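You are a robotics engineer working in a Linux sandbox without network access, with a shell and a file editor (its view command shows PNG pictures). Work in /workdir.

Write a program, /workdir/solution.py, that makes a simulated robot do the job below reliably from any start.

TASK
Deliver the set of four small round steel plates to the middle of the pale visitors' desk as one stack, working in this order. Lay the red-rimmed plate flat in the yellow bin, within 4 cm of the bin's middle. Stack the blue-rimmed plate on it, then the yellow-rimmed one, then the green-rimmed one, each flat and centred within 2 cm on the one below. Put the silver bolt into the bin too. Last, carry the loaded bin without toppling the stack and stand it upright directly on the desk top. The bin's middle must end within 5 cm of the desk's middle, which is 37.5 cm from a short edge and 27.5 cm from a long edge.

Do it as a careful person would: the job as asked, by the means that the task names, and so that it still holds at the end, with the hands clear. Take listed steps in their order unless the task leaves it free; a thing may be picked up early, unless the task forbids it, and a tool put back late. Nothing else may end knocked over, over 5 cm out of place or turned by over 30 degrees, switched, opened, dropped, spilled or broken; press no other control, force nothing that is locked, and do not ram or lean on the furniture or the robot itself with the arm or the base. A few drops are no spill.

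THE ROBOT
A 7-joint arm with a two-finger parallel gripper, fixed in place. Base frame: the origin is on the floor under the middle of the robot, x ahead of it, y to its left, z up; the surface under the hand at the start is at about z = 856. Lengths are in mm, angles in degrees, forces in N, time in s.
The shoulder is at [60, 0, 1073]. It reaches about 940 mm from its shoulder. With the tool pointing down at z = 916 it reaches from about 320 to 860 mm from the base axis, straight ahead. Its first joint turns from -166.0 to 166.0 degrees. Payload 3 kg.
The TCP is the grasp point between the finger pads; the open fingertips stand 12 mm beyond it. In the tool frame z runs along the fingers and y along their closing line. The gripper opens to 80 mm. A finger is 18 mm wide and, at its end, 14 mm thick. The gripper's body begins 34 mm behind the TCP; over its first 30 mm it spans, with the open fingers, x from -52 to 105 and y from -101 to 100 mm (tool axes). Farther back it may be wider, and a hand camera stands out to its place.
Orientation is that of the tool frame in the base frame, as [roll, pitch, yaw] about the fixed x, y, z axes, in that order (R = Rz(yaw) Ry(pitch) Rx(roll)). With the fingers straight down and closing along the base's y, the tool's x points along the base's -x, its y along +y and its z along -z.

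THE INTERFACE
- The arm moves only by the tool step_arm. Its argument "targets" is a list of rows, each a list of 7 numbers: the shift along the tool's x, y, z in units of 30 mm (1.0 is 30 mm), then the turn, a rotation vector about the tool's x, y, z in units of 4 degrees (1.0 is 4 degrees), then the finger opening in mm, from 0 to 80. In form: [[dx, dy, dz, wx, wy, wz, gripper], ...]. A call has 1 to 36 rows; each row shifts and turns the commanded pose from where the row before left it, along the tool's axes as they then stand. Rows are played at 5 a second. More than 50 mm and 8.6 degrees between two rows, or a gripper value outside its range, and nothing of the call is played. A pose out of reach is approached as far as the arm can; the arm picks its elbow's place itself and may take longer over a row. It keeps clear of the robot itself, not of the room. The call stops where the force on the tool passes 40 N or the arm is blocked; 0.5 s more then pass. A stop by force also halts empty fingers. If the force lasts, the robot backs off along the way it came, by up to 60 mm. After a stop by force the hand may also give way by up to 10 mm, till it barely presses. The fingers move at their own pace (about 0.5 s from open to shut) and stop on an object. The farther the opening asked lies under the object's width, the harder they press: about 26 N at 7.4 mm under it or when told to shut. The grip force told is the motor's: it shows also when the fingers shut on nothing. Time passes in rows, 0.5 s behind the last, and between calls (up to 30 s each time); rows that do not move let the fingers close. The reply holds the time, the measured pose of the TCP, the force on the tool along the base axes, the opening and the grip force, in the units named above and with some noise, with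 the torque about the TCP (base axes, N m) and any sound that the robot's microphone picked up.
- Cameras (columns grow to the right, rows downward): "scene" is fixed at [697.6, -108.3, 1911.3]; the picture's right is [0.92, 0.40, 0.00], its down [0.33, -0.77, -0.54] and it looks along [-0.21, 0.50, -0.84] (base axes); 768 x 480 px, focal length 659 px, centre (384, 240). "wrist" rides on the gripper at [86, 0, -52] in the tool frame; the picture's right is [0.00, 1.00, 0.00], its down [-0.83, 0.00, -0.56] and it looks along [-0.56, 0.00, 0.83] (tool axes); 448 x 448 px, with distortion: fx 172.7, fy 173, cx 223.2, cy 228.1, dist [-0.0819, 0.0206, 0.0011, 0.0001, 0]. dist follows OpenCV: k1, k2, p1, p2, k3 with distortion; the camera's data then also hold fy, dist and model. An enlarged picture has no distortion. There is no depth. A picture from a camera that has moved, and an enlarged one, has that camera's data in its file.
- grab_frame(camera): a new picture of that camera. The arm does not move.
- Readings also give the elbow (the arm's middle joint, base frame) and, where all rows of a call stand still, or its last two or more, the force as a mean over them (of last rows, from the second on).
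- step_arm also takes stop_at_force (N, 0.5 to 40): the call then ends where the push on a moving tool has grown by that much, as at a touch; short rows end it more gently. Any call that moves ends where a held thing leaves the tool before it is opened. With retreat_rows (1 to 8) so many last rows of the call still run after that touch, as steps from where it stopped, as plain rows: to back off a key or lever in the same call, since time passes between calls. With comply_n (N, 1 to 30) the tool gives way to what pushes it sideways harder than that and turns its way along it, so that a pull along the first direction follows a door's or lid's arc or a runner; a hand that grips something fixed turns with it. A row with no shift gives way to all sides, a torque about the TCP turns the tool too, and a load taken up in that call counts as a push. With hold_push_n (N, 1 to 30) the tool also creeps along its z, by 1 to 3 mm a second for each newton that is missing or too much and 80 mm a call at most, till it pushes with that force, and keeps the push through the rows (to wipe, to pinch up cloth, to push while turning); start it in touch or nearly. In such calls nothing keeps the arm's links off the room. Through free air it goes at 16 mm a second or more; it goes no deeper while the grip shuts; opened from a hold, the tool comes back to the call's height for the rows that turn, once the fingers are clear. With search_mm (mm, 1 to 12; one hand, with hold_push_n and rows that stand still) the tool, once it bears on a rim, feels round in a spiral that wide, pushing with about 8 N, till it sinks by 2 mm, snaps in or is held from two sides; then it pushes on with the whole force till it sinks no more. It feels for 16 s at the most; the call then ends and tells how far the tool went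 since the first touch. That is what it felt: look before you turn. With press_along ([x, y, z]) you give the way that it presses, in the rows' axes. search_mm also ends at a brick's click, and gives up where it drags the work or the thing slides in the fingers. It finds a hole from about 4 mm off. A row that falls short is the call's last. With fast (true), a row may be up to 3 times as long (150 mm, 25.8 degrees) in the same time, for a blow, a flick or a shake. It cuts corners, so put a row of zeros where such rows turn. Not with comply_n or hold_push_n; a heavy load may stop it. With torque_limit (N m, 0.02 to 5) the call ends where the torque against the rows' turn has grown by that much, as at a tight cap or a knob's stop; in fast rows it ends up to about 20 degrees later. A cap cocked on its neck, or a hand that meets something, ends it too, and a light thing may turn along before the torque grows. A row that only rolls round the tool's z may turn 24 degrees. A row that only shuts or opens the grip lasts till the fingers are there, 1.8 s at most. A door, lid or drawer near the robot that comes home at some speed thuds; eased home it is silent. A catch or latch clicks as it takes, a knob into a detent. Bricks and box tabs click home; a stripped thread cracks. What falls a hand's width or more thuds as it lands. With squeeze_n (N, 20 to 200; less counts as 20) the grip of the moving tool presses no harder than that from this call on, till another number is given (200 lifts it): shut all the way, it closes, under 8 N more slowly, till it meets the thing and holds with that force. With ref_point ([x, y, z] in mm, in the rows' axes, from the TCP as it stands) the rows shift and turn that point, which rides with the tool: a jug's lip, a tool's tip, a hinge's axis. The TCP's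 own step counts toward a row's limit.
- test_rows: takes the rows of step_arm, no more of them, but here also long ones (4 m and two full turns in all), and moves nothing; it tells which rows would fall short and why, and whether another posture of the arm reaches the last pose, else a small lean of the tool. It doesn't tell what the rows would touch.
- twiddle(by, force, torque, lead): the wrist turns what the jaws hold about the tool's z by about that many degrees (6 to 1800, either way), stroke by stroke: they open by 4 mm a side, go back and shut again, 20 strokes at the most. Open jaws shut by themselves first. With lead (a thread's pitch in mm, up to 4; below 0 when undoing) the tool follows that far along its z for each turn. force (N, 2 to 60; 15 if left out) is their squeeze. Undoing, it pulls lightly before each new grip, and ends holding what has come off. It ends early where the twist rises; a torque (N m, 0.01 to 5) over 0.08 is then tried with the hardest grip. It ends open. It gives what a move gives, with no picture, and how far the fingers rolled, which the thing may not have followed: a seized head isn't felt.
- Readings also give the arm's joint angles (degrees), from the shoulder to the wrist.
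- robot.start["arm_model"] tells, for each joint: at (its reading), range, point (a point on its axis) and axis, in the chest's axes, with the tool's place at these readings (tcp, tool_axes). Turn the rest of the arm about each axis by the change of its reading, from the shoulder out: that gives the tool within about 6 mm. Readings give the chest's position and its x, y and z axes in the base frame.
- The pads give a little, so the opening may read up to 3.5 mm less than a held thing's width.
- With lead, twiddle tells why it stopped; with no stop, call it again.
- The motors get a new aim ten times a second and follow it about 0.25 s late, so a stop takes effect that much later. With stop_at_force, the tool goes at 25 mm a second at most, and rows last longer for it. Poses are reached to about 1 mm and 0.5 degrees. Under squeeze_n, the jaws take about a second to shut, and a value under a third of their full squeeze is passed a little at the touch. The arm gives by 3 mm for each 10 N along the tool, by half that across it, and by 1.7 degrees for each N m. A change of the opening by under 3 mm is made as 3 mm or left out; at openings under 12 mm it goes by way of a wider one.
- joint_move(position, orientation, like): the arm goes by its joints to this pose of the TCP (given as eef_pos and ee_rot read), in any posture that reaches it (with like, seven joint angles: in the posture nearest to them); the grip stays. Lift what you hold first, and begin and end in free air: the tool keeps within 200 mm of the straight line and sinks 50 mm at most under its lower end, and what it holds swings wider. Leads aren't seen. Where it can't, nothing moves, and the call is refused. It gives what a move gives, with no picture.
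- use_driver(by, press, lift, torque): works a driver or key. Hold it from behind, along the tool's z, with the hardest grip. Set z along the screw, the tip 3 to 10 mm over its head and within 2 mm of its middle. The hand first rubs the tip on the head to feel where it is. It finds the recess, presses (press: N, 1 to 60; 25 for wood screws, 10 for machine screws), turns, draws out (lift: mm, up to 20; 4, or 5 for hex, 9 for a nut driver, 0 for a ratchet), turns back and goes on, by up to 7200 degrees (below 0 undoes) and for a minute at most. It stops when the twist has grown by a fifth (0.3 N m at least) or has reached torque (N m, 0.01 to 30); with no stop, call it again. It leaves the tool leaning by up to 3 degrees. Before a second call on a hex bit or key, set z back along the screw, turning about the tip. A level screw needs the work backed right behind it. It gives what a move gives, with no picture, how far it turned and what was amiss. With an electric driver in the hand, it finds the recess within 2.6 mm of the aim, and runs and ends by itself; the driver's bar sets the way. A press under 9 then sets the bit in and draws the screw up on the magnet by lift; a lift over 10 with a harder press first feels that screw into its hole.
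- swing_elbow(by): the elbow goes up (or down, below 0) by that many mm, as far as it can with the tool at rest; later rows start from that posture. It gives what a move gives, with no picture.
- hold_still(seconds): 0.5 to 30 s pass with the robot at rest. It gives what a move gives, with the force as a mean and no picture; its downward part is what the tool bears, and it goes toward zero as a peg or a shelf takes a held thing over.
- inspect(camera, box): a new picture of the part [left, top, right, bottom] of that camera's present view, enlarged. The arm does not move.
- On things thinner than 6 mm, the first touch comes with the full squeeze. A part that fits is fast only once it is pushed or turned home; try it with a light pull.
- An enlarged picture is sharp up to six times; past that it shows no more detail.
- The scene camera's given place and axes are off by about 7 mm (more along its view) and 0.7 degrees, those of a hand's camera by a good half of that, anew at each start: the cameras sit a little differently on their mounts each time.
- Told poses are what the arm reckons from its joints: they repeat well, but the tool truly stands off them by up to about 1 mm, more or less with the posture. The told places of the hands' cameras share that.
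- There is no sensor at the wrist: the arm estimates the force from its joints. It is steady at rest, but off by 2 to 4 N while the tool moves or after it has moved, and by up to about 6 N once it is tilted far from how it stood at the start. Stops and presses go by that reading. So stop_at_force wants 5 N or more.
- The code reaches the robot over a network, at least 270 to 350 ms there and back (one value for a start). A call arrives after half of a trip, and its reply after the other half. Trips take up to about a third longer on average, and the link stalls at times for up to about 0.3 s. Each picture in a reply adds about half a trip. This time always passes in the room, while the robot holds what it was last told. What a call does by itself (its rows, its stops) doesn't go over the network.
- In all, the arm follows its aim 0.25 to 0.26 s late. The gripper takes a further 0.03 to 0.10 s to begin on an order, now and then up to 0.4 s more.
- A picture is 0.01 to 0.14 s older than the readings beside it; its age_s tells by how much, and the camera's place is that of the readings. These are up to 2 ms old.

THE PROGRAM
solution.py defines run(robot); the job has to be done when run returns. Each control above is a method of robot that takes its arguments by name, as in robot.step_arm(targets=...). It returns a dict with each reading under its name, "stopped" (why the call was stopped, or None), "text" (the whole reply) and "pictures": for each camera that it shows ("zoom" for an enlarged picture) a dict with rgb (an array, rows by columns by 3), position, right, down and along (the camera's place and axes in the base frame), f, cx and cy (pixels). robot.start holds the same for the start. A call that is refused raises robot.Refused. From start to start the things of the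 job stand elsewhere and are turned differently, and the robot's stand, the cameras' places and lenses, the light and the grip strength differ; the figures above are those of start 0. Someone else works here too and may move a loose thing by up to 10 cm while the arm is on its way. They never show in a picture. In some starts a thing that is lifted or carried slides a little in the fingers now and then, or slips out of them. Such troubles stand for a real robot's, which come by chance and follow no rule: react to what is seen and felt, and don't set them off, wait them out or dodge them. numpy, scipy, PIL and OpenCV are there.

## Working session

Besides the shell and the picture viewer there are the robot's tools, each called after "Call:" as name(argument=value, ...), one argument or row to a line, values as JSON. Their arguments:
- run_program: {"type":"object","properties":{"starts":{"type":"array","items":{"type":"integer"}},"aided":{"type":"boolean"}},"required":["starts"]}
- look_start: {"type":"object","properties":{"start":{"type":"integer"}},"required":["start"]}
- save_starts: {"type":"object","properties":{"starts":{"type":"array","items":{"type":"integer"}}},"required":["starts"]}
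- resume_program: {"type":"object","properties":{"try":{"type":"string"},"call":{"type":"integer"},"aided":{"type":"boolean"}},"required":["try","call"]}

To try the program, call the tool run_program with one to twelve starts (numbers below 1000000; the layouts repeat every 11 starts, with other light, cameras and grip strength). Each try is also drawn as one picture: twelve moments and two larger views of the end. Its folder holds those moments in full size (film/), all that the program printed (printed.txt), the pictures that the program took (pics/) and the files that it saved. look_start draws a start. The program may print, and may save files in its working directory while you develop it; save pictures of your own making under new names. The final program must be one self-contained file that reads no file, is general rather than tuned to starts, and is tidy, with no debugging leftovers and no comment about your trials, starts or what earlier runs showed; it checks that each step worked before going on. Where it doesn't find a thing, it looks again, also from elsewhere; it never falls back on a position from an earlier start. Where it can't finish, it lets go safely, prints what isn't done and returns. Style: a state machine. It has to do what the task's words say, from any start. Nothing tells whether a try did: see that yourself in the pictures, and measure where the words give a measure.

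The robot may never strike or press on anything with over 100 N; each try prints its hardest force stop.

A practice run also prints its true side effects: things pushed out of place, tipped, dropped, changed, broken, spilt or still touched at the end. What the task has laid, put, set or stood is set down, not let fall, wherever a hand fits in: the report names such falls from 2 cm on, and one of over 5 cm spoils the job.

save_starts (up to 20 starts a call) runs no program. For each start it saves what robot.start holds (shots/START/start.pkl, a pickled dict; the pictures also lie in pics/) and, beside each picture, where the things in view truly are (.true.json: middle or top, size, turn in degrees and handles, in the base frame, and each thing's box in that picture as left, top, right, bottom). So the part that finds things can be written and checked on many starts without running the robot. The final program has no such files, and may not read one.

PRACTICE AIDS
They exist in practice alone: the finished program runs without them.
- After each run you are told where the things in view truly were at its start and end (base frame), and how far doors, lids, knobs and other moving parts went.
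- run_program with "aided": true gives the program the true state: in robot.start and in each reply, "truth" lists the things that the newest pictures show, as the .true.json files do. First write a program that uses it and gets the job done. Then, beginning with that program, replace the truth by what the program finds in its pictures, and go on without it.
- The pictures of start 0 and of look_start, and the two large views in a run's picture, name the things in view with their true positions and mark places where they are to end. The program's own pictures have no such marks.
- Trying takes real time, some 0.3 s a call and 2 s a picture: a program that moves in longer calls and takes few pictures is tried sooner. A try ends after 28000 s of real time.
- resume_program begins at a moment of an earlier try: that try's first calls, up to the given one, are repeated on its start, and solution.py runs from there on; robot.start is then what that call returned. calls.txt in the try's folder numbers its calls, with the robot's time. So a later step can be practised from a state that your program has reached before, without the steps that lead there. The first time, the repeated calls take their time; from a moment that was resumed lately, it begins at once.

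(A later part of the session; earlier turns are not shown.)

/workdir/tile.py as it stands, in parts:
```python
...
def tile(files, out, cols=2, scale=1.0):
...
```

```bash
cd /workdir && sed -n 900,1489p solution.py
```

```text
        self.target = None     # where the held thing is to lie
        self.handles = deque(HANDLES)   # the first is used, till it turns out to be barred
        self.handle = None     # where the bin is held
        self.visits = Counter()

    def run(self):
        state = State.FIND_DESK
        while state is not State.END:
            self.visits[state, self.name] += 1
            if self.visits[state, self.name] > self.MOST_VISITS:
                state = State.GIVE_UP
            try:
                state = getattr(self, state.value)()
            except (Trouble, self.arm.robot.Refused) as trouble:
                print(f"{state.value} ({self.name}): {trouble}")
                state = State.END if state is State.GIVE_UP else State.RECOVER
        self.report()

    # ---- what is known

    @property
    def kind(self):
        return self.kinds[self.name]

    def in_bin(self, thing):
        return (np.abs(self.tray.local(thing.origin)[:2]) < [98, 73]).all()

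    def ground(self, thing):
        if self.in_bin(thing):
            return self.tray.origin[2] + BIN_FLOOR
        x, y, _ = self.scale.local(thing.origin)
        return DESK_Z + SCALE_HEIGHT * (SCALE_BOX[0] < x < SCALE_BOX[1] and SCALE_BOX[2] < y < SCALE_BOX[3])

    def afloat(self, plate):
        """Whether a measured plate is higher than any could rest."""
        return plate.origin[2] - self.ground(plate) > (BIN_RIM if self.in_bin(plate) else BIN_SILL + 8)

    def stack(self):
        return [name for name in self.laid if name in COLOURS]

    def waiting(self):
        return [name for name in (*COLOURS, "bolt") if name not in self.laid]

    def strays(self):
        """Plates that lie in the bin but are no part of the stack."""
        return [name for name, thing in self.things.items()
                if name in COLOURS and name not in self.laid and self.in_bin(thing)]

    def uppermost(self):
        """The strays on which no other lies, the highest first."""
        places = {name: self.things[name].origin for name in self.strays()}
        names = [name for name, place in places.items()
                 if not any(apart(other, place) < 50 and other[2] > place[2] + 3 for other in places.values())]
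        return sorted(names, key=lambda name: -places[name][2])

    def needs_shifting(self):
        """Whether the bin is empty, and stands on the scale's tare button or over the scale's edge."""
        return (self.tray.origin[2] > DESK_Z and apart(self.tray.origin, self.scale.at(LOADING_PLACE)) > 6
                and not any(map(self.in_bin, self.things.values())))

    def delivered(self):
        return apart(self.tray.origin, self.desk.origin) < 25 and self.tray.level and self.tray.origin[2] == DESK_Z

    def points(self, but=(), above=0.0):
        """Points on all that stands on the desk."""
        parts = [thing.at(self.kinds[name].points) for name, thing in self.things.items() if name not in but]
        if "bin" not in but:
            parts.append(self.tray.at(BIN_POINTS))
        points = np.vstack([*parts, self.scale.at(skin(SCALE_BOX, 7)), self.clutter])
        return points[points[:, 2] > above]

    def move_bin_to(self, tray):
        """Note a new place of the bin; what lies in it has gone along."""
        for name, thing in self.things.items():
            if self.tray and self.in_bin(thing):
                turn = tray.axes @ self.tray.axes.T
                self.things[name] = Thing(tray.at(self.tray.local(thing.origin)), turn @ thing.axes)
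        self.tray = tray

    def settled(self, plate):
        """A measured plate, laid flat on the ground or on other plates where it nearly is."""
        ground = self.ground(plate)
        level = ground + PLATE_HEIGHT * max(0, round((plate.origin[2] - ground + 1) / PLATE_HEIGHT))
        return Thing(at_height(plate.origin, level), np.eye(3)) if plate.tilt < 7 else plate

    # ---- looking

    def viewpoint(self, point, yaw):
        x, y, height = self.desk.local(at_height(point, TRAVEL_Z) + 35 * unit(yaw))
        return hand_pose(self.desk.at([*np.clip((x, y), -DESK_HALF, DESK_HALF - 75), height]), yaw)

    def look_from(self, point, yaws):
        """Whole and enlarged pictures of a point from some sides."""
        views = []
        for yaw in yaws:
            self.arm.travel(self.viewpoint(point, yaw))
            views += self.arm.look_closely(point)
        return views[::2], views[1::2]

    def look_round(self, point, turn=0):
        return self.look_from(point, bearing(point - SHOULDER) + np.array([120, 220, 320]) - turn % 100)

    def look_over_desk(self, attempt):
        """Pictures of the whole desk, from other places at each attempt."""
        views = []
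        for x, y, height, yaw, pitch in self.SURVEY_POSES:
            place = self.desk.at([x, y, height]) + 40 * (attempt > 1) * unit(140 * attempt)
            self.arm.travel(hand_pose(place, self.desk.yaw + yaw, pitch))
            views.append(self.arm.look())
        return views

    def see_bolt(self, zoom, guess):
        return fit_bolt(zoom.without(self.points(["bolt"], guess[2] + 3)), guess)

    def see_again(self, name):
        """A thing near its last place, from where the hand is; a plate that one view can't tell is left as known."""
        thing = self.things[name]
        if name == "bolt":
            return self.see_bolt(self.arm.look_closely(thing.at(9 * UP), radius=50)[1], thing.origin)
        if self.in_bin(thing) or self.kinds[name] is OVERTURNED:
            return thing
        views, outline = [self.arm.look()], OUTLINES[name]
        plate, support = fit_plate(views, outline, thing, ON_LEVEL)
        return plate if support >= 25 else find_plate(views, outline, thing, (130, 130), thing.origin[2], ON_LEVEL)

    def pick_out_plate(self, views):
        """The plate by its colour or, if that doesn't show, a steel disc that is none of the other plates."""
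        others = discs(self.things, self.name)
        steep = self.tray.axes @ Rotation.from_euler("y", -68, degrees=True).as_matrix()
        propped = [Thing(place, steep) for place in self.tray.at(PROPS)]
        uncluttered, levels = [view.without(self.clutter) for view in views], DESK_Z + PLATE_HEIGHT * np.arange(6)
        for kind, outline in ((PLATE, OUTLINES[self.name]), (OVERTURNED, BACK)):
            guesses = plate_guesses(uncluttered, outline, self.desk, DESK_HALF - 20, levels)
            fits = [fit_leaning_plate(views, outline, guess) for guess in guesses]
            fits.append(best_fit(views, outline, propped, ANYHOW))
            for plate, support in sorted(fits, key=lambda fit: -fit[1]):
                if support < 40 or self.afloat(plate) or kind is OVERTURNED and crowding(plate.origin, others, 2) > 0:
                    continue
                plate, support = fit_leaning_plate(self.look_round(plate.origin)[1], outline, plate)
                if support >= 70 and not self.afloat(plate):
                    self.kinds[self.name] = kind
                    return self.settled(plate)
        return None

    def pick_out_bolt(self, views):
        for level in (DESK_Z, self.tray.origin[2] + BIN_FLOOR, DESK_Z + SCALE_HEIGHT):
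            others = self.points(["bolt"], level + 3)
            for guess in bolt_guesses([view.without(others) for view in views], self.desk, level):
                if self.ground(Thing(guess, np.eye(3))) != level:
                    continue
                for yaw in bearing(guess - SHOULDER) + np.array([180, 300]):
                    bolt = self.see_bolt(self.look_from(guess, [yaw])[1][0], guess)
                    if bolt:
                        return bolt
        return None

    # ---- choosing poses

    def best_grip(self, name):
        """The best way to take a thing in hand, as (cost, pose, yaw, lean), or None."""
        kind, thing = self.kinds[name], self.things[name]
        if name in self.missed:
            return None
        if name == "bolt":
            yaws = [(thing.yaw + side + skew, abs(skew) / 3)
                    for side in (0, 180) for skew in (0, -15, 15, -30, 30, -42, 42)]
            leans, final = (0, 15, -15, 25, -25, -32, -38), self.tray.yaw + 270
        else:
            yaws = [(self.tray.yaw + turn, 0) for turn in range(0, 360, 10)]
            leans, final = (0, 12, -12, 22, -22, 32, -32), self.tray.yaw + 90
        options = []
        for (yaw, cost), lean in itertools.product(yaws, leans):
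            pose = grip_pose(kind, thing, yaw, lean)
            slant = 180 - tool_frame(pose).tilt
            cost += abs(pose[5] - hand_pose(self.tray.origin, final)[5]) / 40 + (12 + abs(lean) / 3) * (lean != 0)
            if slant < 45:
                options.append((cost + max(0, slant - 30), pose, yaw, lean))
        closing = hand_boxes(*np.linspace(kind.opening, kind.widths[1], 3))
        return Room(self.desk, self.points([name])).choose(options, closing)

    def places_in_bin(self):
        """Ways to lay the held thing in its place, as (cost, pose, place)."""
        if self.name == "bolt":
            spots = [*itertools.product(range(-64, -44, 4), range(-38, -18, 4), (0, 4), (-20, -10, 0, 10, 20)),
                     *itertools.product(range(-60, 61, 10), range(-50, 51, 10), (10, 19), (-45, 0, 45, 90))]
            places = [(drop ** 2 / 4, self.tray.at([x, y, BIN_FLOOR + drop]), 270 + turn) for x, y, drop, turn in spots]
        else:
            spots = [(shift, self.tray.at(STACK_PLACE - shift * unit(90))) for shift in range(0, 41, 8)]
            if self.stack():
                spots = [(0, self.things[self.stack()[-1]].at(PLATE_HEIGHT * UP))]
            places = [(cost + abs(turn) / 2, spot, 90 + turn) for cost, spot in spots for turn in (0, -8, 8, -16, 16)]
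        return [self.way_to_lay(cost, place, self.tray.yaw + turn) for cost, place, turn in places]

    def free_spots(self, near):
        """Spots on the desk where a thing is easy to take, as (cost, spot)."""
        spots = plan_grid(self.desk, DESK_HALF - 100, 25, DESK_Z).reshape(-1, 3)
        room = apart(self.points([self.name], DESK_Z + 8)[::5, None], spots).min(0)
        return [(apart(spot, near) / 40 + max(0, 150 - free) / 5, spot) for spot, free in zip(spots, room)
                if free > 55 and overreach(hand_pose(spot + 100 * UP, 0)) < -10]

    def places_aside(self):
        """Ways to put the held thing on the desk, as (cost, poses, place); an overturned plate needs room to turn."""
        spots, yaw = self.free_spots(self.arm.pose[:3]), self.arm.pose[5]
        if self.kind is not OVERTURNED:
            return [self.way_to_lay(cost + abs(turn) / 30, spot, yaw + turn)
                    for cost, spot in spots for turn in (0, -45, 45)]
        ways = [self.way_to_lay(cost + abs(turn) / 10, spot, bearing(spot - SHOULDER) + 260 + turn)
                for cost, spot in spots for turn in range(-60, 61, 30)]
        return [(cost, [stroke_pose(place, *end) for end in STROKE], place) for cost, _, place in ways]

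    def way_to_lay(self, cost, place, yaw):
        thing = Thing(place, turned(yaw))
        return cost, grip_pose(self.kind, thing, yaw, self.lean), thing

    def presses(self, plate):
        """Ways to set the shut fingertips on a plate's hub, as (cost, pose)."""
        spots = np.vstack([PLATE_HEIGHT * UP, circle(10, PLATE_HEIGHT, 6), circle(18, PLATE_HEIGHT, 12)])
        options = []
        for spot, turn, roll in itertools.product(spots, range(0, 180, 15), (0, -8, 8, -15, 15)):
            pose = hand_pose(plate.at(spot), self.tray.yaw + 90 + turn, roll=180 + roll)
            pose = shifted(pose, 14 * unit(abs(roll))[1] * UP - 12 * tool_frame(pose).axes[:, 2])
            options.append((np.linalg.norm(spot[:2]) / 4 + abs(roll) / 3 + turn / 90, pose))
        return options

    def toil(self, things, name):
        """How far a plate in the bin is from where the fingers get round it, counting what is in their way there."""
        bays, finger, others = self.tray.at(BAYS), 34 * self.tray.axes[:, 0], discs(things, name)
        in_the_way = crowding(bays, others, 30) + sum(crowding(bays + side * finger, others, 10) for side in (1, -1))
        return np.min(apart(bays, things[name].origin) + 4 * in_the_way)

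    def drags(self):
        """Short drags as (cost, name, shift): on the desk toward free ground, in the bin so that a plate comes free."""
        options, names = [], self.uppermost() or [self.name]
        for name in names:
            plate = self.things[name]
            ends = plate.origin + np.vstack([circle(length, 0, 24) for length in (7, 15, 25, 36)])
            if self.in_bin(plate):
                ends = self.tray.at(np.clip(self.tray.local(ends), (-68, -43, 0), (68, 43, 99)))
                outcomes = [self.things | {name: replace(plate, origin=end)} for end in ends]
                costs = [min(self.toil(things, freed) for freed in names) for things in outcomes]
            else:
                _, goal = min(self.free_spots(plate.origin), key=lambda spot: spot[0], default=(0, self.desk.origin))
                costs = apart(ends, goal)
            costs += sum(crowding(spots, discs(self.things, name), 30) for spots in (ends, (ends + plate.origin) / 2))
            options += [(cost + 8 * self.dragged[name], name, at_height(end - plate.origin, 0))
                        for cost, end in zip(costs, ends) if apart(end, plate.origin) > 5]
        return sorted(options, key=lambda option: option[0])

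    def wall_grip(self, tray):
        wall = Thing(tray.at(self.handle), tray.axes @ WALL_FLARE)
        return grip_pose(replace(PLATE, tips=-12), wall, tray.yaw + 180, 0)

    # ---- the states

    def find_desk(self):
        start = self.arm.robot.start["pictures"]
        views = [self.arm.view(start["wrist"]), View(start["scene"], Calibration())]
        self.desk = find_desk(views)
        for side in (115, 230, 345):
            if self.desk is None:
                here = self.arm.pose[:3]
                self.arm.travel(hand_pose(here, bearing(here - SHOULDER) + side))
                views.append(self.arm.look())
                self.desk = find_desk([views[1], views[-1]])
        return State.SURVEY if self.desk else State.GIVE_UP

    def survey(self):
        """See the whole desk, and learn the camera's error from what the views have in common."""
        views = self.look_over_desk(self.visits[State.SURVEY, self.name])
        desk = find_desk(views)
        if desk is None:
            return State.SURVEY
        self.desk = desk
        balance_colours(views, desk)
        fit_outlines(views, [(desk, OUTLINES["desk"], UPRIGHT)], (30, 20, 12, 8, 5))
        plates = {name: find_plate(views, OUTLINES[name], desk, DESK_HALF, DESK_Z, ON_LEVEL)
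                  for name in COLOURS if name not in self.laid}
        plates = {name: plate for name, plate in plates.items() if plate}
        models = [(plate, OUTLINES[name], ON_LEVEL) for name, plate in plates.items()]
        fit_outlines(views, [(desk, OUTLINES["desk"], UPRIGHT), *models], (8, 6, 4, 3, 2, 2), calibrate=True)
< truncated lines 281-291 >
...    self.things.update({"bolt": bolt} if bolt else {})
        self.unsure += [name for name in self.waiting() if name not in self.things]
        return State.INSPECT

    def decide(self):
        if self.unsure:
            self.name = self.unsure[0]
            return State.SEARCH
        if self.waiting() and not self.needs_shifting():
            names = self.uppermost() or self.waiting()[:1]
            self.name = next(filter(self.best_grip, names), names[0])
            return State.APPROACH
        self.name = "bin"
        return State.END if self.delivered() and "bin" not in self.fallen else State.GRIP_BIN

    def search(self):
        """Look for a thing from several sides: round its last place, then all over the desk."""
        pick_out = self.pick_out_bolt if self.name == "bolt" else self.pick_out_plate
        last, found = self.things.get(self.name), None
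        for attempt in range(2, 7):
            found = found or last and pick_out(self.look_round(last.origin, 35 * (attempt - 2))[0])
            found = found or pick_out(self.look_over_desk(attempt))
        if found is None:
            return State.GIVE_UP
        self.things[self.name] = found
        self.unsure = [name for name in self.unsure if name != self.name]
        if self.name == "bolt" and self.in_bin(found) and "bolt" not in self.fallen:
            self.laid.append("bolt")
        return State.INSPECT

    def approach(self):
        """Come down over the thing in stages, and see at each that it is still there."""
        kind, thing = self.kind, self.things[self.name]
        self.fallen.discard(self.name)
        option = self.best_grip(self.name)
        if option is None:
            return State.SEARCH if self.name == "bolt" else State.DRAG
        _, self.aim, yaw, self.lean = option
        self.arm.travel(np.r_[at_height(self.aim, TRAVEL_Z), self.aim[3:]])
        for height in kind.stages:
            self.arm.move(shifted(self.aim, height * UP), opening=kind.opening, step=height / 3 + 12)
            seen = self.see_again(self.name)
            if seen is None:
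                raise Trouble("it isn't where it was")
            self.things[self.name] = seen
            if apart(seen.origin, thing.origin) > 7:
                return State.APPROACH
            self.aim = grip_pose(kind, seen, yaw, self.lean)
        self.arm.move(shifted(self.aim, 14 * UP), step=17)
        return State.GRIP

    def drag(self):
        """Slide a plate to where the fingers get round it, or out of the way of another."""
        if self.strays() and self.stack() and self.dragged.total() >= 5:
            self.laid.remove(self.stack()[-1])
            self.dragged.clear()
            return State.DECIDE
        for _, name, shift in self.drags()[:90:3]:
            plate, points = self.things[name], self.points([name])
            sinking = (plate.origin[2] - self.ground(plate)) * UP * (not plate.level)
            room = Room(self.desk, np.vstack([points, points - shift + sinking]))
            option = room.choose(self.presses(plate), hand_boxes(0), wanted=6)
            if option:
                break
        else:
            raise Trouble("there is no room for the hand")
        pose = option[1]
        self.dragged[name] += 1
        self.missed.discard(name)
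        self.unsure = [name] + [other for other in self.strays() if other != name
                                and apart(self.things[other].origin, plate.origin + shift / 2) < 65]
        self.arm.travel(np.r_[at_height(pose, TRAVEL_Z), pose[3:]])
        self.arm.move(shifted(pose, 25 * UP), opening=0, step=25)
        self.arm.feel_to(shifted(pose, -5 * UP), slack=25)
        self.arm.wipe(shift)
        self.arm.move(shifted(self.arm.pose, 30 * UP), step=10)
        self.things[name] = replace(plate, origin=plate.origin + shift)
        return State.DECIDE

    def grip(self):
        if self.name in self.strays():
            self.missed.add(self.name)
        self.arm.feel_to(self.aim, slack=3.5)
        self.arm.set_fingers(0)
        self.check_grip(self.kind.widths)
        self.holding, self.blocked = True, False
        self.missed.clear()
        self.dragged.clear()
        return State.CARRY

    def check_grip(self, widths):
        if not widths[0] < self.arm.gap < widths[1]:
            raise Slipped(f"the fingers are {self.arm.gap:.0f} mm apart")

    def carry(self):
        """Bring the held thing over its place or, if it can't go there yet, over a free spot."""
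        kind = self.kind
        load = tool_frame(grip_pose(kind, Thing(np.zeros(3), np.eye(3)), 0, self.lean)).local(kind.points)
        boxes = np.vstack([hand_boxes(kind.release), np.c_[load.min(0), load.max(0)][None]])
        option = None
        due = self.name == self.waiting()[0] and self.strays() in ([], [self.name])
        if due and kind is not OVERTURNED and self.lean == 0 and not self.blocked:
            options = self.places_in_bin()
            level = min(place.origin[2] for *_, place in options)
            option = Room(self.desk, self.points([self.name], level + 2)).choose(options, boxes)
            if option is None and self.stack():
                self.laid.remove(self.stack()[-1])
        room = Room(self.desk, self.points([self.name]))
        option = option or room.choose(self.places_aside(), boxes, wanted=20)
        if option is None:
            return State.GIVE_UP
        self.target = option[2]
        self.aim = grip_pose(kind, self.target, self.target.yaw, self.lean)
        way = room.route(self.arm.pose, self.aim, boxes, self.tray.at(PORCH) if self.in_bin(self.target) else None)
        self.arm.move(*way)
        self.check_grip(kind.widths)
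        return State.SET_DOWN

    def set_down(self):
        self.arm.feel_to(shifted(self.aim, -0.5 * UP), slack=6)
        self.check_grip(self.kind.widths)
        self.arm.set_fingers(self.kind.release)
        self.holding = False
        if self.name == "bolt":
            self.target.origin = at_height(self.target.origin, self.ground(self.target))
        self.things[self.name] = self.target
        if self.in_bin(self.target):
            self.laid.append(self.name)
        return State.TURN_OVER if self.kind is OVERTURNED else State.INSPECT

    def turn_over(self):
        """Stand an overturned plate on its rim, and draw it over that, so that it turns on between the fingers."""
        lying, standing = (stroke_pose(self.target, *end) for end in STROKE)
        self.arm.move(shifted(lying, 6 * UP))
        self.arm.feel_to(lying, slack=3)
        self.arm.set_fingers(0, squeeze=20)
        self.check_grip(OVERTURNED.widths)
        self.arm.move(shifted(lying, 10 * UP), shifted(standing, 8 * UP), turn=6)
        self.arm.feel_to(shifted(standing, -4 * UP), slack=12)
        rim = shifted(self.arm.pose, -(FLANGE_RADIUS + 2.5) * UP)
        self.arm.move(*[shifted(rim, FLANGE_RADIUS * self.target.axes @ [-np.sin(angle), 0, np.cos(angle)])
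                        for angle in np.radians(range(0, 41, 5))])
        self.arm.set_fingers(OVERTURNED.release)
        return State.SEARCH

    def inspect(self):
        """See where the bin is, and whether all that was laid in it lies as it should."""
        views, zooms = self.look_from(self.tray.at(STACK_PLACE) + 20 * UP, self.tray.yaw + np.array([90, 180]))
        tray = stand_bin(views, follow_bin(views, self.tray)[0], may_lean="bin" in self.fallen)
        if tray is None:
            return State.SURVEY
        self.move_bin_to(tray)
        if not self.tray.level:
            return State.DECIDE
        self.measure_stack(zooms)
        self.judge_stack()
        if "bolt" in self.laid:
            guesses = [self.things["bolt"].origin, *self.tray.at([(-45, y, BIN_FLOOR) for y in (-20, 20)])]
            zooms.insert(0, self.arm.look_closely(guesses[0])[1])
            bolt = next(filter(None, itertools.starmap(self.see_bolt, itertools.product(zooms, guesses))), None)
            if bolt and self.in_bin(bolt):
                self.things["bolt"] = bolt
            elif not self.waiting():
                self.doubt("bolt")
        return State.DECIDE

    def measure_stack(self, views):
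        """Find the stacked plates anew from the top down; one that doesn't show lies under the next."""
        upper = None
        for name in reversed(self.stack()):
            last = self.things[name]
            level = last.origin[2]
            strays = [self.things[stray].origin for stray in self.strays()]
            if upper or any(apart(stray, last.origin) < 50 and stray[2] > level - 8 for stray in strays):
                under = at_height((upper or last).origin, level)
                guesses = [Thing(place, np.eye(3)) for place in (last.origin, *under + circle(12, 0, 6))]
                plate, support = best_fit(views, RIMS[name], guesses, ON_LEVEL)
                upper = self.things[name] = plate if support >= 14 else Thing(under, np.eye(3))
                continue
            plate = find_plate(views, OUTLINES[name], self.tray, (100, 76), level, ANYHOW)
            if plate and plate.tilt < 7 and abs(plate.origin[2] - level) < 6:
                flat = Thing(at_height(plate.origin, level), np.eye(3))
                upper = self.things[name] = fit_plate(views, OUTLINES[name], flat, ON_LEVEL)[0]
            else:
                self.doubt(name)

    def judge_stack(self):
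        """A plate that lies off the middle of what is below has to be laid anew, and so have those on it."""
        stack = self.stack()
        places = [self.tray.origin] + [self.things[name].origin for name in stack]
        for index in range(len(stack)):
            if apart(places[index], places[index + 1]) > (14 if index else 36):
                self.laid = [name for name in self.laid if name not in stack[index:]]
                return

    def doubt(self, name):
        self.laid.remove(name)
        self.unsure.append(name)

    def grip_bin(self):
        """Take the bin by its wall, as far down as the plates let the inner finger go."""
        self.handle = self.handles[0]
        pose, normal = self.wall_grip(self.tray), self.tray.axes[:, 2]
        self.arm.travel(np.r_[at_height(pose, TRAVEL_Z), pose[3:]])
        self.arm.move(shifted(pose, 70 * normal), opening=20, step=30)
        tray, support = follow_bin([self.arm.look()], self.tray)
        if support < 150 or apart(tray.origin, self.tray.origin) > 7:
            self.fallen.add("bin")
            return State.INSPECT
        self.arm.move(shifted(pose, 40 * normal), step=15)
        self.arm.feel_to(pose, slack=np.inf)
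        short = (self.arm.pose - pose)[:3] @ normal
        if short > 14:
            self.handles.rotate(-1)
            raise Touched("the wall can't be taken there")
        if short > 2:
            self.handle = self.handle + (short + 1.5) * UP
            self.arm.move(self.wall_grip(self.tray))
        self.arm.set_fingers(0)
        self.check_grip(WALL_WIDTHS)
        self.holding = True
        return State.SHIFT_BIN if self.waiting() else State.CARRY_BIN

    def shift_bin(self):
        """Stand the empty bin where its load won't press the scale's tare button."""
        self.take_bin_to(Thing(self.scale.at(LOADING_PLACE), self.scale.axes))
        return State.INSPECT

    def carry_bin(self):
        """Bring the loaded bin to the desk's middle, turned so that it and the hand have room there."""
        load = tool_frame(self.wall_grip(self.tray)).local(self.tray.at(BIN_POINTS))
        boxes = np.vstack([hand_boxes(20), np.c_[load.min(0), load.max(0)][None]])
        spots = [(0, self.desk.origin)] + [(7.5, self.desk.origin + shift) for shift in circle(15, 0, 6)]
        places = [(cost + abs(turn) / 4, Thing(spot, turned(self.tray.yaw + turn)))
                  for turn in range(-30, 31, 5) for cost, spot in spots]
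        room = Room(self.desk, self.points([*self.things, "bin"]))
        option = room.choose([(cost, self.wall_grip(place), place) for cost, place in places], boxes, wanted=25)
        if option is None:
            raise Trouble("there seems to be no room at the desk's middle")
        self.take_bin_to(option[2])
        return State.INSPECT

    def take_bin_to(self, place):
        """Carry the held bin slowly and low, the lower the shorter the way; set it down and let go."""
        goal, lift = self.wall_grip(place), np.clip(apart(self.tray.origin, place.origin) / 6, 2, 13)
        height = DESK_Z + SCALE_HEIGHT * (self.tray.origin[2] > DESK_Z) + lift
        lifted, over = (self.wall_grip(Thing(at_height(tray.origin, height), turned(tray.yaw)))
                        for tray in (self.tray, place))
        self.arm.move(lifted, step=3, turn=1.5)
        self.check_grip(WALL_WIDTHS)
        self.arm.move(over, step=10, turn=1.5)
        self.arm.feel_to(goal, slack=30, force=13)
        self.check_grip(WALL_WIDTHS)
        self.arm.set_fingers(20)
        self.holding = False
        self.fallen.discard("bin")
        self.move_bin_to(place)
        self.arm.move(shifted(goal, 45 * UP), step=10)

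    def recover(self):
        """Put aside what is still held, get the hand clear, and find out how things lie now."""
        if self.holding and self.name != "bin":
            kind = self.kind
            if kind.widths[0] < self.arm.gap < kind.widths[1]:
                self.blocked = True
                return State.CARRY
            self.things[self.name] = Thing(at_height(self.arm.pose, DESK_Z), np.eye(3))
        if self.holding:
            self.fallen.add(self.name)
        self.let_go()
        if self.clutter is None:
            return State.SURVEY if self.desk else State.FIND_DESK
        if self.name == "bin":
            return State.SURVEY
        return State.SEARCH if self.name in self.waiting() else State.INSPECT

    def let_go(self):
        """Lower what is held till it rests, open the fingers and take the hand away."""
        if self.holding and self.arm.gap > 1:
            height = self.handle[2] if self.name == "bin" else self.kind.tips + 12
            self.arm.feel_to(np.r_[at_height(self.arm.pose, DESK_Z + height), self.arm.pose[3:]], slack=np.inf)
        if self.arm.opening == 0:
            self.arm.set_fingers(min(80, self.arm.gap + 12))
        self.holding = False
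        self.arm.rise()

    def give_up(self):
        self.let_go()
        return State.END

    def report(self):
        missing = [f"the {name} isn't in the bin" if name == "bolt" else f"the {name}-rimmed plate isn't stacked"
                   for name in self.waiting()]
        if self.tray is None or not self.delivered():
            missing.append("the bin doesn't stand at the desk's middle")
        print("Not done: " + "; ".join(missing) if missing else "Done: the loaded bin stands at the desk's middle.")


def run(robot):
    Job(robot).run()
```

View /tmp/t.png

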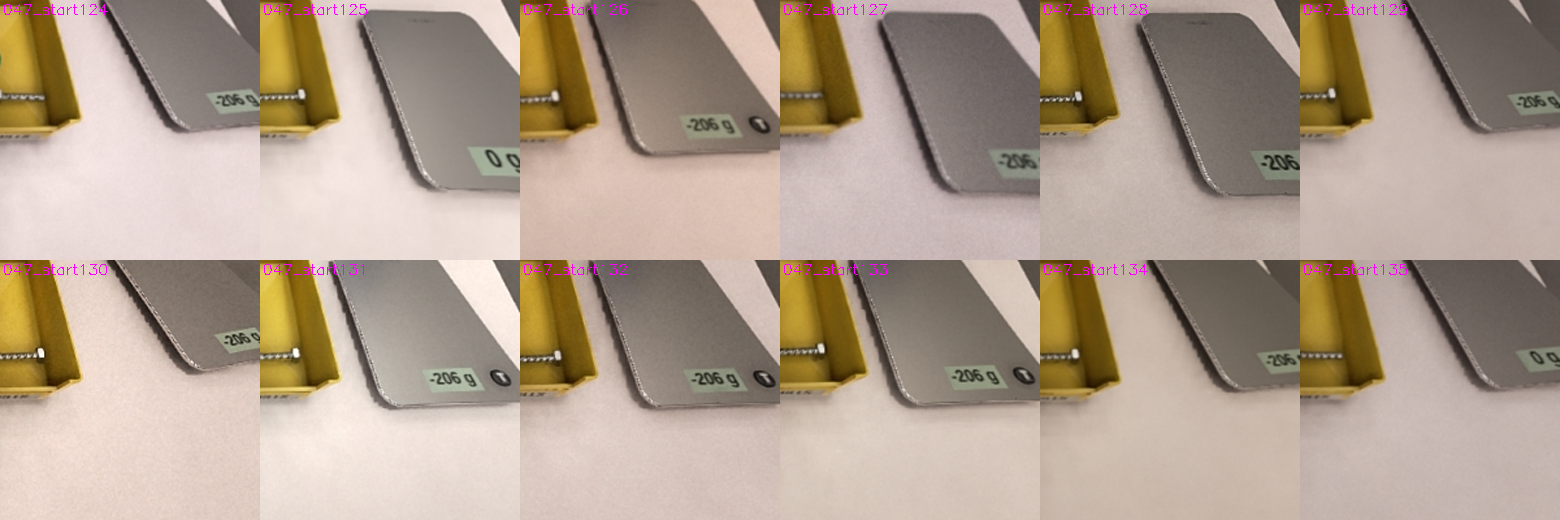

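```bash
cd /workdir && ls runs/047_start125/pics | head -80; cat runs/047_start125/printed.txt; cat runs/047_start135/printed.txt; head -40 runs/047_start125/calls.txt | cut -c1-220; cat tile.py; cat build.sh; ls src /tmp/*.py
```

```text
000_scene.json
000_scene.png
000_wrist.json
000_wrist.png
002_wrist.json
002_wrist.png
005_wrist.json
005_wrist.png
007_wrist.json
007_wrist.png
010_wrist.json
010_wrist.png
013_wrist.json
013_wrist.png
014_zoom.json
014_zoom.png
016_wrist.json
016_wrist.png
017_zoom.json
017_zoom.png
020_wrist.json
020_wrist.png
021_zoom.json
021_zoom.png
025_wrist.json
025_wrist.png
029_wrist.json
029_wrist.png
030_zoom.json
030_zoom.png
032_wrist.json
032_wrist.png
033_zoom.json
033_zoom.png
037_wrist.json
037_wrist.png
053_wrist.json
053_wrist.png
054_zoom.json
054_zoom.png
056_wrist.json
056_wrist.png
057_zoom.json
057_zoom.png
062_wrist.json
062_wrist.png
064_wrist.json
064_wrist.png
076_wrist.json
076_wrist.png
077_zoom.json
077_zoom.png
079_wrist.json
079_wrist.png
080_zoom.json
080_zoom.png
085_wrist.json
085_wrist.png
087_wrist.json
087_wrist.png
098_wrist.json
098_wrist.png
099_zoom.json
099_zoom.png
102_wrist.json
102_wrist.png
103_zoom.json
103_zoom.png
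106_wrist.json
106_wrist.png
109_wrist.json
109_wrist.png
119_wrist.json
119_wrist.png
120_zoom.json
120_zoom.png
123_wrist.json
123_wrist.png
124_zoom.json
124_zoom.png
Done: the loaded bin stands at the desk's middle.
Done: the loaded bin stands at the desk's middle.
1 1.9 s step_arm
2 2.2 s grab_frame
3 5.9 s step_arm
4 6.2 s grab_frame
5 9.4 s step_arm
6 9.8 s grab_frame
7 16.7 s step_arm
8 17.1 s grab_frame
9 23.8 s step_arm
10 24.1 s grab_frame
11 24.6 s inspect
12 28.2 s step_arm
13 28.6 s grab_frame
14 29.1 s inspect
15 32.5 s step_arm
16 32.8 s grab_frame
17 33.4 s inspect
18 35.5 s step_arm
19 36.7 s step_arm
20 37.1 s grab_frame
21 39.0 s step_arm
22 42.3 s step_arm
23 42.6 s grab_frame
24 43.3 s inspect
25 46.7 s step_arm
26 47.1 s grab_frame
27 47.6 s inspect
28 49.7 s step_arm
29 50.9 s step_arm
30 51.3 s grab_frame
31 53.0 s step_arm
32 55.9 s step_arm
33 57.1 s step_arm
34 58.5 s step_arm
35 60.4 s step_arm
36 61.6 s step_arm
37 62.9 s step_arm
38 64.7 s step_arm
39 66.2 s step_arm
40 69.5 s step_arm
import sys, cv2, numpy as np
def tile(files, out, cols=2, scale=1.0):
    ims=[cv2.imread(f) if isinstance(f,str) else f for f in files]
    h=max(i.shape[0] for i in ims); w=max(i.shape[1] for i in ims)
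    rows=(len(ims)+cols-1)//cols
    m=np.zeros((rows*h,cols*w,3),np.uint8)
    for k,i in enumerate(ims):
        m[k//cols*h:k//cols*h+i.shape[0],k%cols*w:k%cols*w+i.shape[1]]=i
    if scale!=1: m=cv2.resize(m,None,fx=scale,fy=scale,interpolation=cv2.INTER_AREA if scale<1 else cv2.INTER_CUBIC)
    cv2.imwrite(out,m)
if __name__=='__main__':
    tile(sys.argv[4:],sys.argv[1],int(sys.argv[2]),float(sys.argv[3]))
#!/bin/bash
# build.sh final | dev [hook]
cat src/*.py > solution.py
if [ "$1" = dev ]; then cat harness.py $2 >> solution.py; fi
python -c "import solution"; wc -l solution.py
/tmp/bolt_ev.py
/tmp/bolt_sc.py
/tmp/bolt_set.py
/tmp/btn.py
/tmp/c.py
/tmp/cache.py
/tmp/cmp.py
/tmp/cmp_old.py
/tmp/disp.py
/tmp/e1.py
/tmp/e2.py
/tmp/e3.py
/tmp/e4.py
/tmp/e5.py
/tmp/eb.py
/tmp/eb2.py
/tmp/eg.py
/tmp/ev.py
/tmp/fb.py
/tmp/fin.py
/tmp/g.py
/tmp/moves.py
/tmp/old_sol.py
/tmp/p.py
/tmp/pf.py
/tmp/prep.py
/tmp/r.py
/tmp/reach.py
/tmp/s.py
/tmp/seq.py
/tmp/tidy.py
/tmp/y.py

src:
a_base.py
b_see.py
c_find.py
d_arm.py
e_job.py
```

```bash
cd /workdir && cat /tmp/btn.py; echo ----; cat /tmp/disp.py; echo ----; cat /tmp/seq.py; echo; python3 - <<'E'
import sys,glob,cv2
sys.path.insert(0,'/workdir')
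from tile import tile
ims=[]
for s in (125,135,126):
    W=sorted(glob.glob(f'runs/047_start{s}/pics/*_wrist.png'),key=lambda f:int(f.split('/')[-1].split('_')[0]))
    for f in W[1:4]+[W[5],W[8],W[9]]:
        im=cv2.imread(f); cv2.putText(im,f'{s} '+f.split('/')[-1][:3],(2,14),0,.5,(255,0,255),1); ims.append(im)
tile(ims,'/tmp/t.png',6,0.7)
E
```

```text
import pickle,glob,sys,numpy as np
for d in sorted(glob.glob(f'runs/{sys.argv[1]}_*')):
    L=pickle.load(open(d+'/log.pkl','rb')); print(d); last=None
    for i,(tag,kw,r) in enumerate(L):
        T={t['name']:t for t in r.get('truth',[]) or []}
        b=T.get('worn end mill bin',{}); v=T.get('bench scale tare button',{}).get('now')
        if 'time' in r and (('_bin_bin' in tag and 'step' in tag) or (v!=last and v is not None)):
            print(f"  {i} {r['time']:.0f}s {tag} btn={v} bin={b.get('centre')} {b.get('yaw')} t{b.get('tilt')} {b.get('foot_top_z')} tcp={r['eef_pos']} F={r['force']} gap={r['finger_gap']}"); last=v
----
import sys,glob,json,cv2,numpy as np
sys.path.insert(0,'/workdir')
from tile import tile
run=sys.argv[1]; btn=np.array([float(sys.argv[2]),float(sys.argv[3]),875.]); every=int(sys.argv[4])
T={int(l.split()[0]):float(l.split()[1]) for l in open(f'runs/{run}/calls.txt')}
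u=np.array([.7071,-.7071,0]); v=np.array([.7071,.7071,0])
a,b=np.meshgrid(np.arange(-130,30,.5),np.arange(40,-35,-.5))
P=btn+a[...,None]*u+b[...,None]*v
ims=[]
for f in sorted(glob.glob(f'runs/{run}/pics/*_wrist.png'))+sorted(glob.glob(f'runs/{run}/pics/*_zoom.png')):
    c=json.load(open(f[:-3]+'json')); n=int(f.split('/')[-1].split('_')[0])
    R=np.array([c['right'],c['down'],c['along']]); X=(P-c['position'])@R.T
    if X[...,2].min()<20: continue
    K=np.array([[c['f'],0,c['cx']],[0,c.get('fy',c['f']),c['cy']],[0,0,1]])
    px,_=cv2.projectPoints(X.reshape(-1,3),np.zeros(3),np.zeros(3),K,np.array(c.get('dist',[0]*5),float))
    px=px.reshape(*a.shape,2).astype(np.float32); im=cv2.imread(f)
    if ((px>0)&(px<im.shape[0])).all(-1).mean()<.5: continue
    if (np.array(c['position'])-btn)@v>10 and n<140: continue
    o=cv2.remap(im,px,None,cv2.INTER_CUBIC); cv2.putText(o,f'{n} {T.get(n,0):.0f}s',(2,11),0,.4,(255,0,255),1); ims.append((n,o))
ims=[o for n,o in sorted(ims,key=lambda x:x[0])]
tile(ims[::every],'/tmp/t.png',4,1.0); print(len(ims))
----
import sys,glob,cv2,numpy as np
sys.path.insert(0,'/workdir')
from tile import tile
run,a,b,kind,every,cols,size=sys.argv[1],float(sys.argv[2]),float(sys.argv[3]),sys.argv[4],int(sys.argv[5]),int(sys.argv[6]),int(sys.argv[7])
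T={int(l.split()[0]):float(l.split()[1]) for l in open(f'runs/{run}/calls.txt')}
F=sorted(glob.glob(f'runs/{run}/pics/*_{kind}.png'),key=lambda f:int(f.split('/')[-1].split('_')[0]))
ims=[]
for f in F:
    n=int(f.split('/')[-1].split('_')[0]); t=T.get(n,0)
    if a<=t<=b:
        im=cv2.resize(cv2.imread(f),(size,size),interpolation=cv2.INTER_AREA); cv2.putText(im,f'{n} {t:.0f}s',(2,11),0,.4,(255,0,255),1); ims.append(im)
tile(ims[::every],'/tmp/t.png',cols,1.0); print(len(ims))
```

View /tmp/t.png

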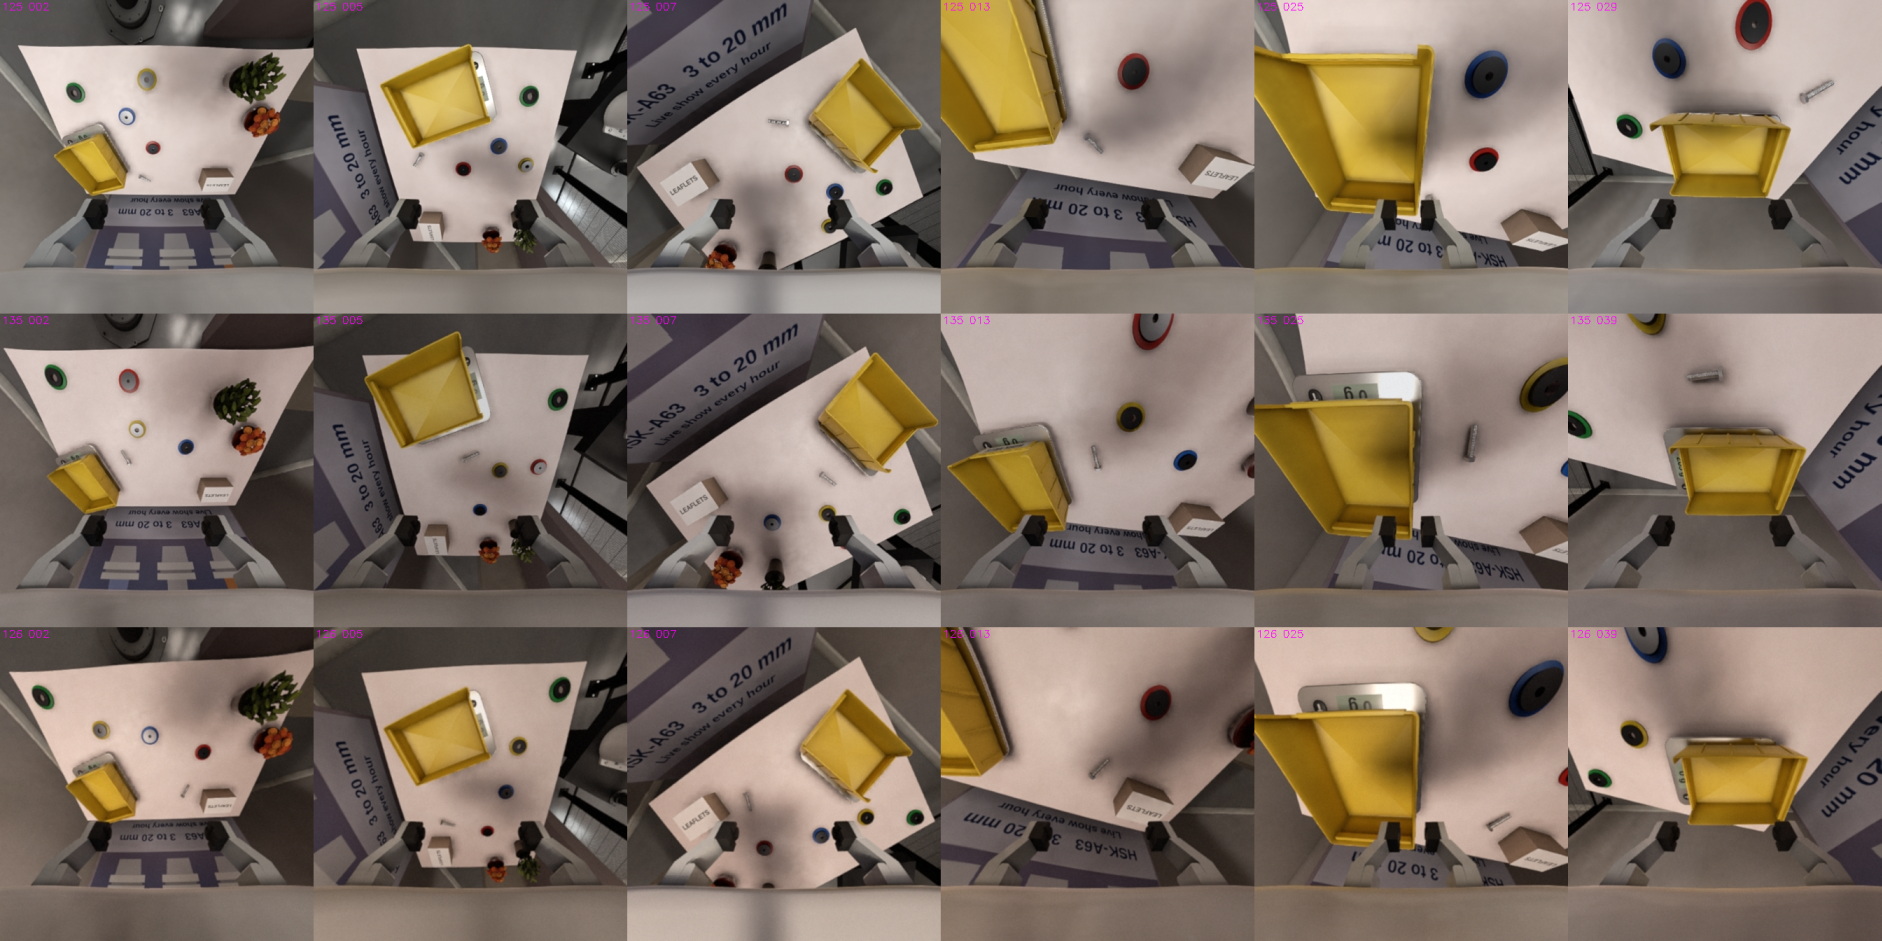

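```bash
cd /workdir && cat harness.py; ls *.py; python3 - <<'E'
import sys,glob,cv2
sys.path.insert(0,'/workdir')
from tile import tile
ims=[]
for s in (125,135):
    W=sorted(glob.glob(f'runs/047_start{s}/pics/*_wrist.png'),key=lambda f:int(f.split('/')[-1].split('_')[0]))
    for f in W[6:14]:
        im=cv2.imread(f); cv2.putText(im,f'{s} '+f.split('/')[-1][:3],(2,14),0,.5,(255,0,255),1); ims.append(im)
tile(ims,'/tmp/t.png',4,1.0)
E
sed -n 17,60p runs/047_start135/calls.txt | tr '\n' ';'; echo; sed -n 17,60p runs/047_start125/calls.txt | tr '\n' ';'
```

```text
# ======== development only
import pickle, time, traceback
LOG, NOTES = [], []
class Recorder:
    def __init__(s, robot): s.r = robot; s.start = robot.start; s.Refused = robot.Refused; LOG.append(('start', {}, robot.start)); s.tag = ''
    def __getattr__(s, n):
        def call(**kw):
            r = getattr(s.r, n)(**kw); LOG.append((n + ':' + s.tag, kw, r)); return r
        return call
def _spy(name, fmt):
    f = globals()[name]
    def g(*a, **k):
        r = f(*a, **k); NOTES.append('    %s %s' % (name, fmt(a, r))); return r
    globals()[name] = g
def _t(t): return None if t is None else (t.origin.round(1).tolist(), round(t.yaw), round(float(t.tilt), 1))
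_spy('fit_leaning_plate', lambda a, r: (a[1].colour, len(a[0]), _t(r[0]), r[1]))
_spy('best_fit', lambda a, r: (a[1].colour, len(a[0]), _t(r[0]), r[1]))
_spy('fit_bin', lambda a, r: (len(a[0]), _t(r[0]), r[1]))
_spy('fit_bolt', lambda a, r: _t(r))
_spy('bolt_guesses', lambda a, r: np.round(r).tolist())
_print = print
_said = Counter()
def print(*a):
    t = str(a[0]).split('; the commanded')[0].replace('the force on the tool changed by as much as was asked', 'touch').replace('the held thing left the tool', 'slip')
    k = ''.join(c for c in t if not c.isdigit()); _said[k] += 1
    if 'induced' not in t and _said[k] <= 2: _print(t, *a[1:])
def run(robot):
    rec = Recorder(robot); job = Job(rec); seq = []
    for st in State:
        if st is State.END: continue
        def w(st=st, f=getattr(job, st.value)):
            rec.tag = st.value + '_' + job.name; t0 = time.process_time()
            NOTES.append('%6.1f call %d %s %s pose %s gap %.1f' % (job.arm.reading['time'], len(LOG) - 1, st.value, job.name, job.arm.pose.round().astype(int).tolist(), job.arm.gap))
            if st.value in ('search', 'survey', 'give_up', 'drag', 'set_down', 'turn_over'): seq.append({'search': '?', 'drag': '~', 'set_down': '_'}.get(st.value, st.value) + job.name[:3])
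            try: return f()
            except Trouble as e: NOTES.append('  TROUBLE %s at %s' % (e, job.arm.pose.round().astype(int).tolist())); raise
        setattr(job, st.value, w)
    globals().get('HOOK', lambda j: 0)(job)
    try: job.run(); print(round(job.arm.reading['time']), 's', *seq[1:])
    except Exception: print(traceback.format_exc()[-900:])
    finally:
        open('notes.txt', 'w').write('\n'.join(NOTES))
        if True:
            for tag, kw, r in LOG:
                for c in r.get('pictures', {}).values(): c['rgb'] = None
            pickle.dump(LOG, open('log.pkl', 'wb'))
aided.py
aided2.py
aided_lib.py
boltdata.py
dev.py
ed.py
exp1.py
exp2.py
exp3.py
exp_head.py
exp_lib.py
final_v1.py
final_v2.py
geo.py
harness.py
hook_bin.py
hook_drop.py
hook_move.py
hook_resume.py
lay.py
lg.py
pp.py
replay.py
show.py
solution.py
stats.py
t1.py
t10.py
t11.py
t12.py
t13.py
t14.py
t2.py
t3.py
t4.py
t5.py
t6.py
t7.py
t8.py
t9.py
t_desk.py
tile.py
17 35.9 s inspect;18 38.1 s step_arm;19 40.0 s step_arm;20 40.4 s grab_frame;21 43.1 s step_arm;22 46.2 s step_arm;23 47.4 s step_arm;24 48.5 s step_arm;25 49.7 s step_arm;26 50.8 s step_arm;27 52.4 s step_arm;28 54.2 s step_arm;29 55.7 s step_arm;30 59.0 s step_arm;31 59.3 s grab_frame;32 59.8 s inspect;33 63.3 s step_arm;34 63.7 s grab_frame;35 64.2 s inspect;36 68.4 s step_arm;37 70.1 s step_arm;38 70.4 s grab_frame;39 72.3 s step_arm;40 72.6 s grab_frame;41 73.9 s step_arm;42 75.5 s step_arm;43 77.3 s step_arm;44 82.6 s step_arm;45 84.1 s step_arm;46 85.3 s step_arm;47 87.4 s step_arm;48 88.9 s step_arm;49 89.3 s grab_frame;50 89.8 s inspect;51 93.2 s step_arm;52 93.5 s grab_frame;53 94.1 s inspect;54 98.5 s step_arm;55 100.2 s step_arm;56 100.5 s grab_frame;57 102.4 s step_arm;58 102.7 s grab_frame;59 104.0 s step_arm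;60 105.7 s step_arm;
17 33.4 s inspect;18 35.5 s step_arm;19 36.7 s step_arm;20 37.1 s grab_frame;21 39.0 s step_arm;22 42.3 s step_arm;23 42.6 s grab_frame;24 43.3 s inspect;25 46.7 s step_arm;26 47.1 s grab_frame;27 47.6 s inspect;28 49.7 s step_arm;29 50.9 s step_arm;30 51.3 s grab_frame;31 53.0 s step_arm;32 55.9 s step_arm;33 57.1 s step_arm;34 58.5 s step_arm;35 60.4 s step_arm;36 61.6 s step_arm;37 62.9 s step_arm;38 64.7 s step_arm;39 66.2 s step_arm;40 69.5 s step_arm;41 71.5 s joint_move;42 71.9 s grab_frame;43 72.4 s inspect;44 76.0 s step_arm;45 76.3 s grab_frame;46 76.8 s inspect;47 81.0 s step_arm;48 82.7 s step_arm;49 83.1 s grab_frame;50 84.9 s step_arm;51 85.2 s grab_frame;52 86.5 s step_arm;53 88.1 s step_arm;54 89.9 s step_arm;55 95.8 s step_arm;56 97.2 s step_arm;57 98.5 s step_arm;58 100.5 s step_arm;59 102.3 s step_arm;60 102.7 s grab_frame;
```

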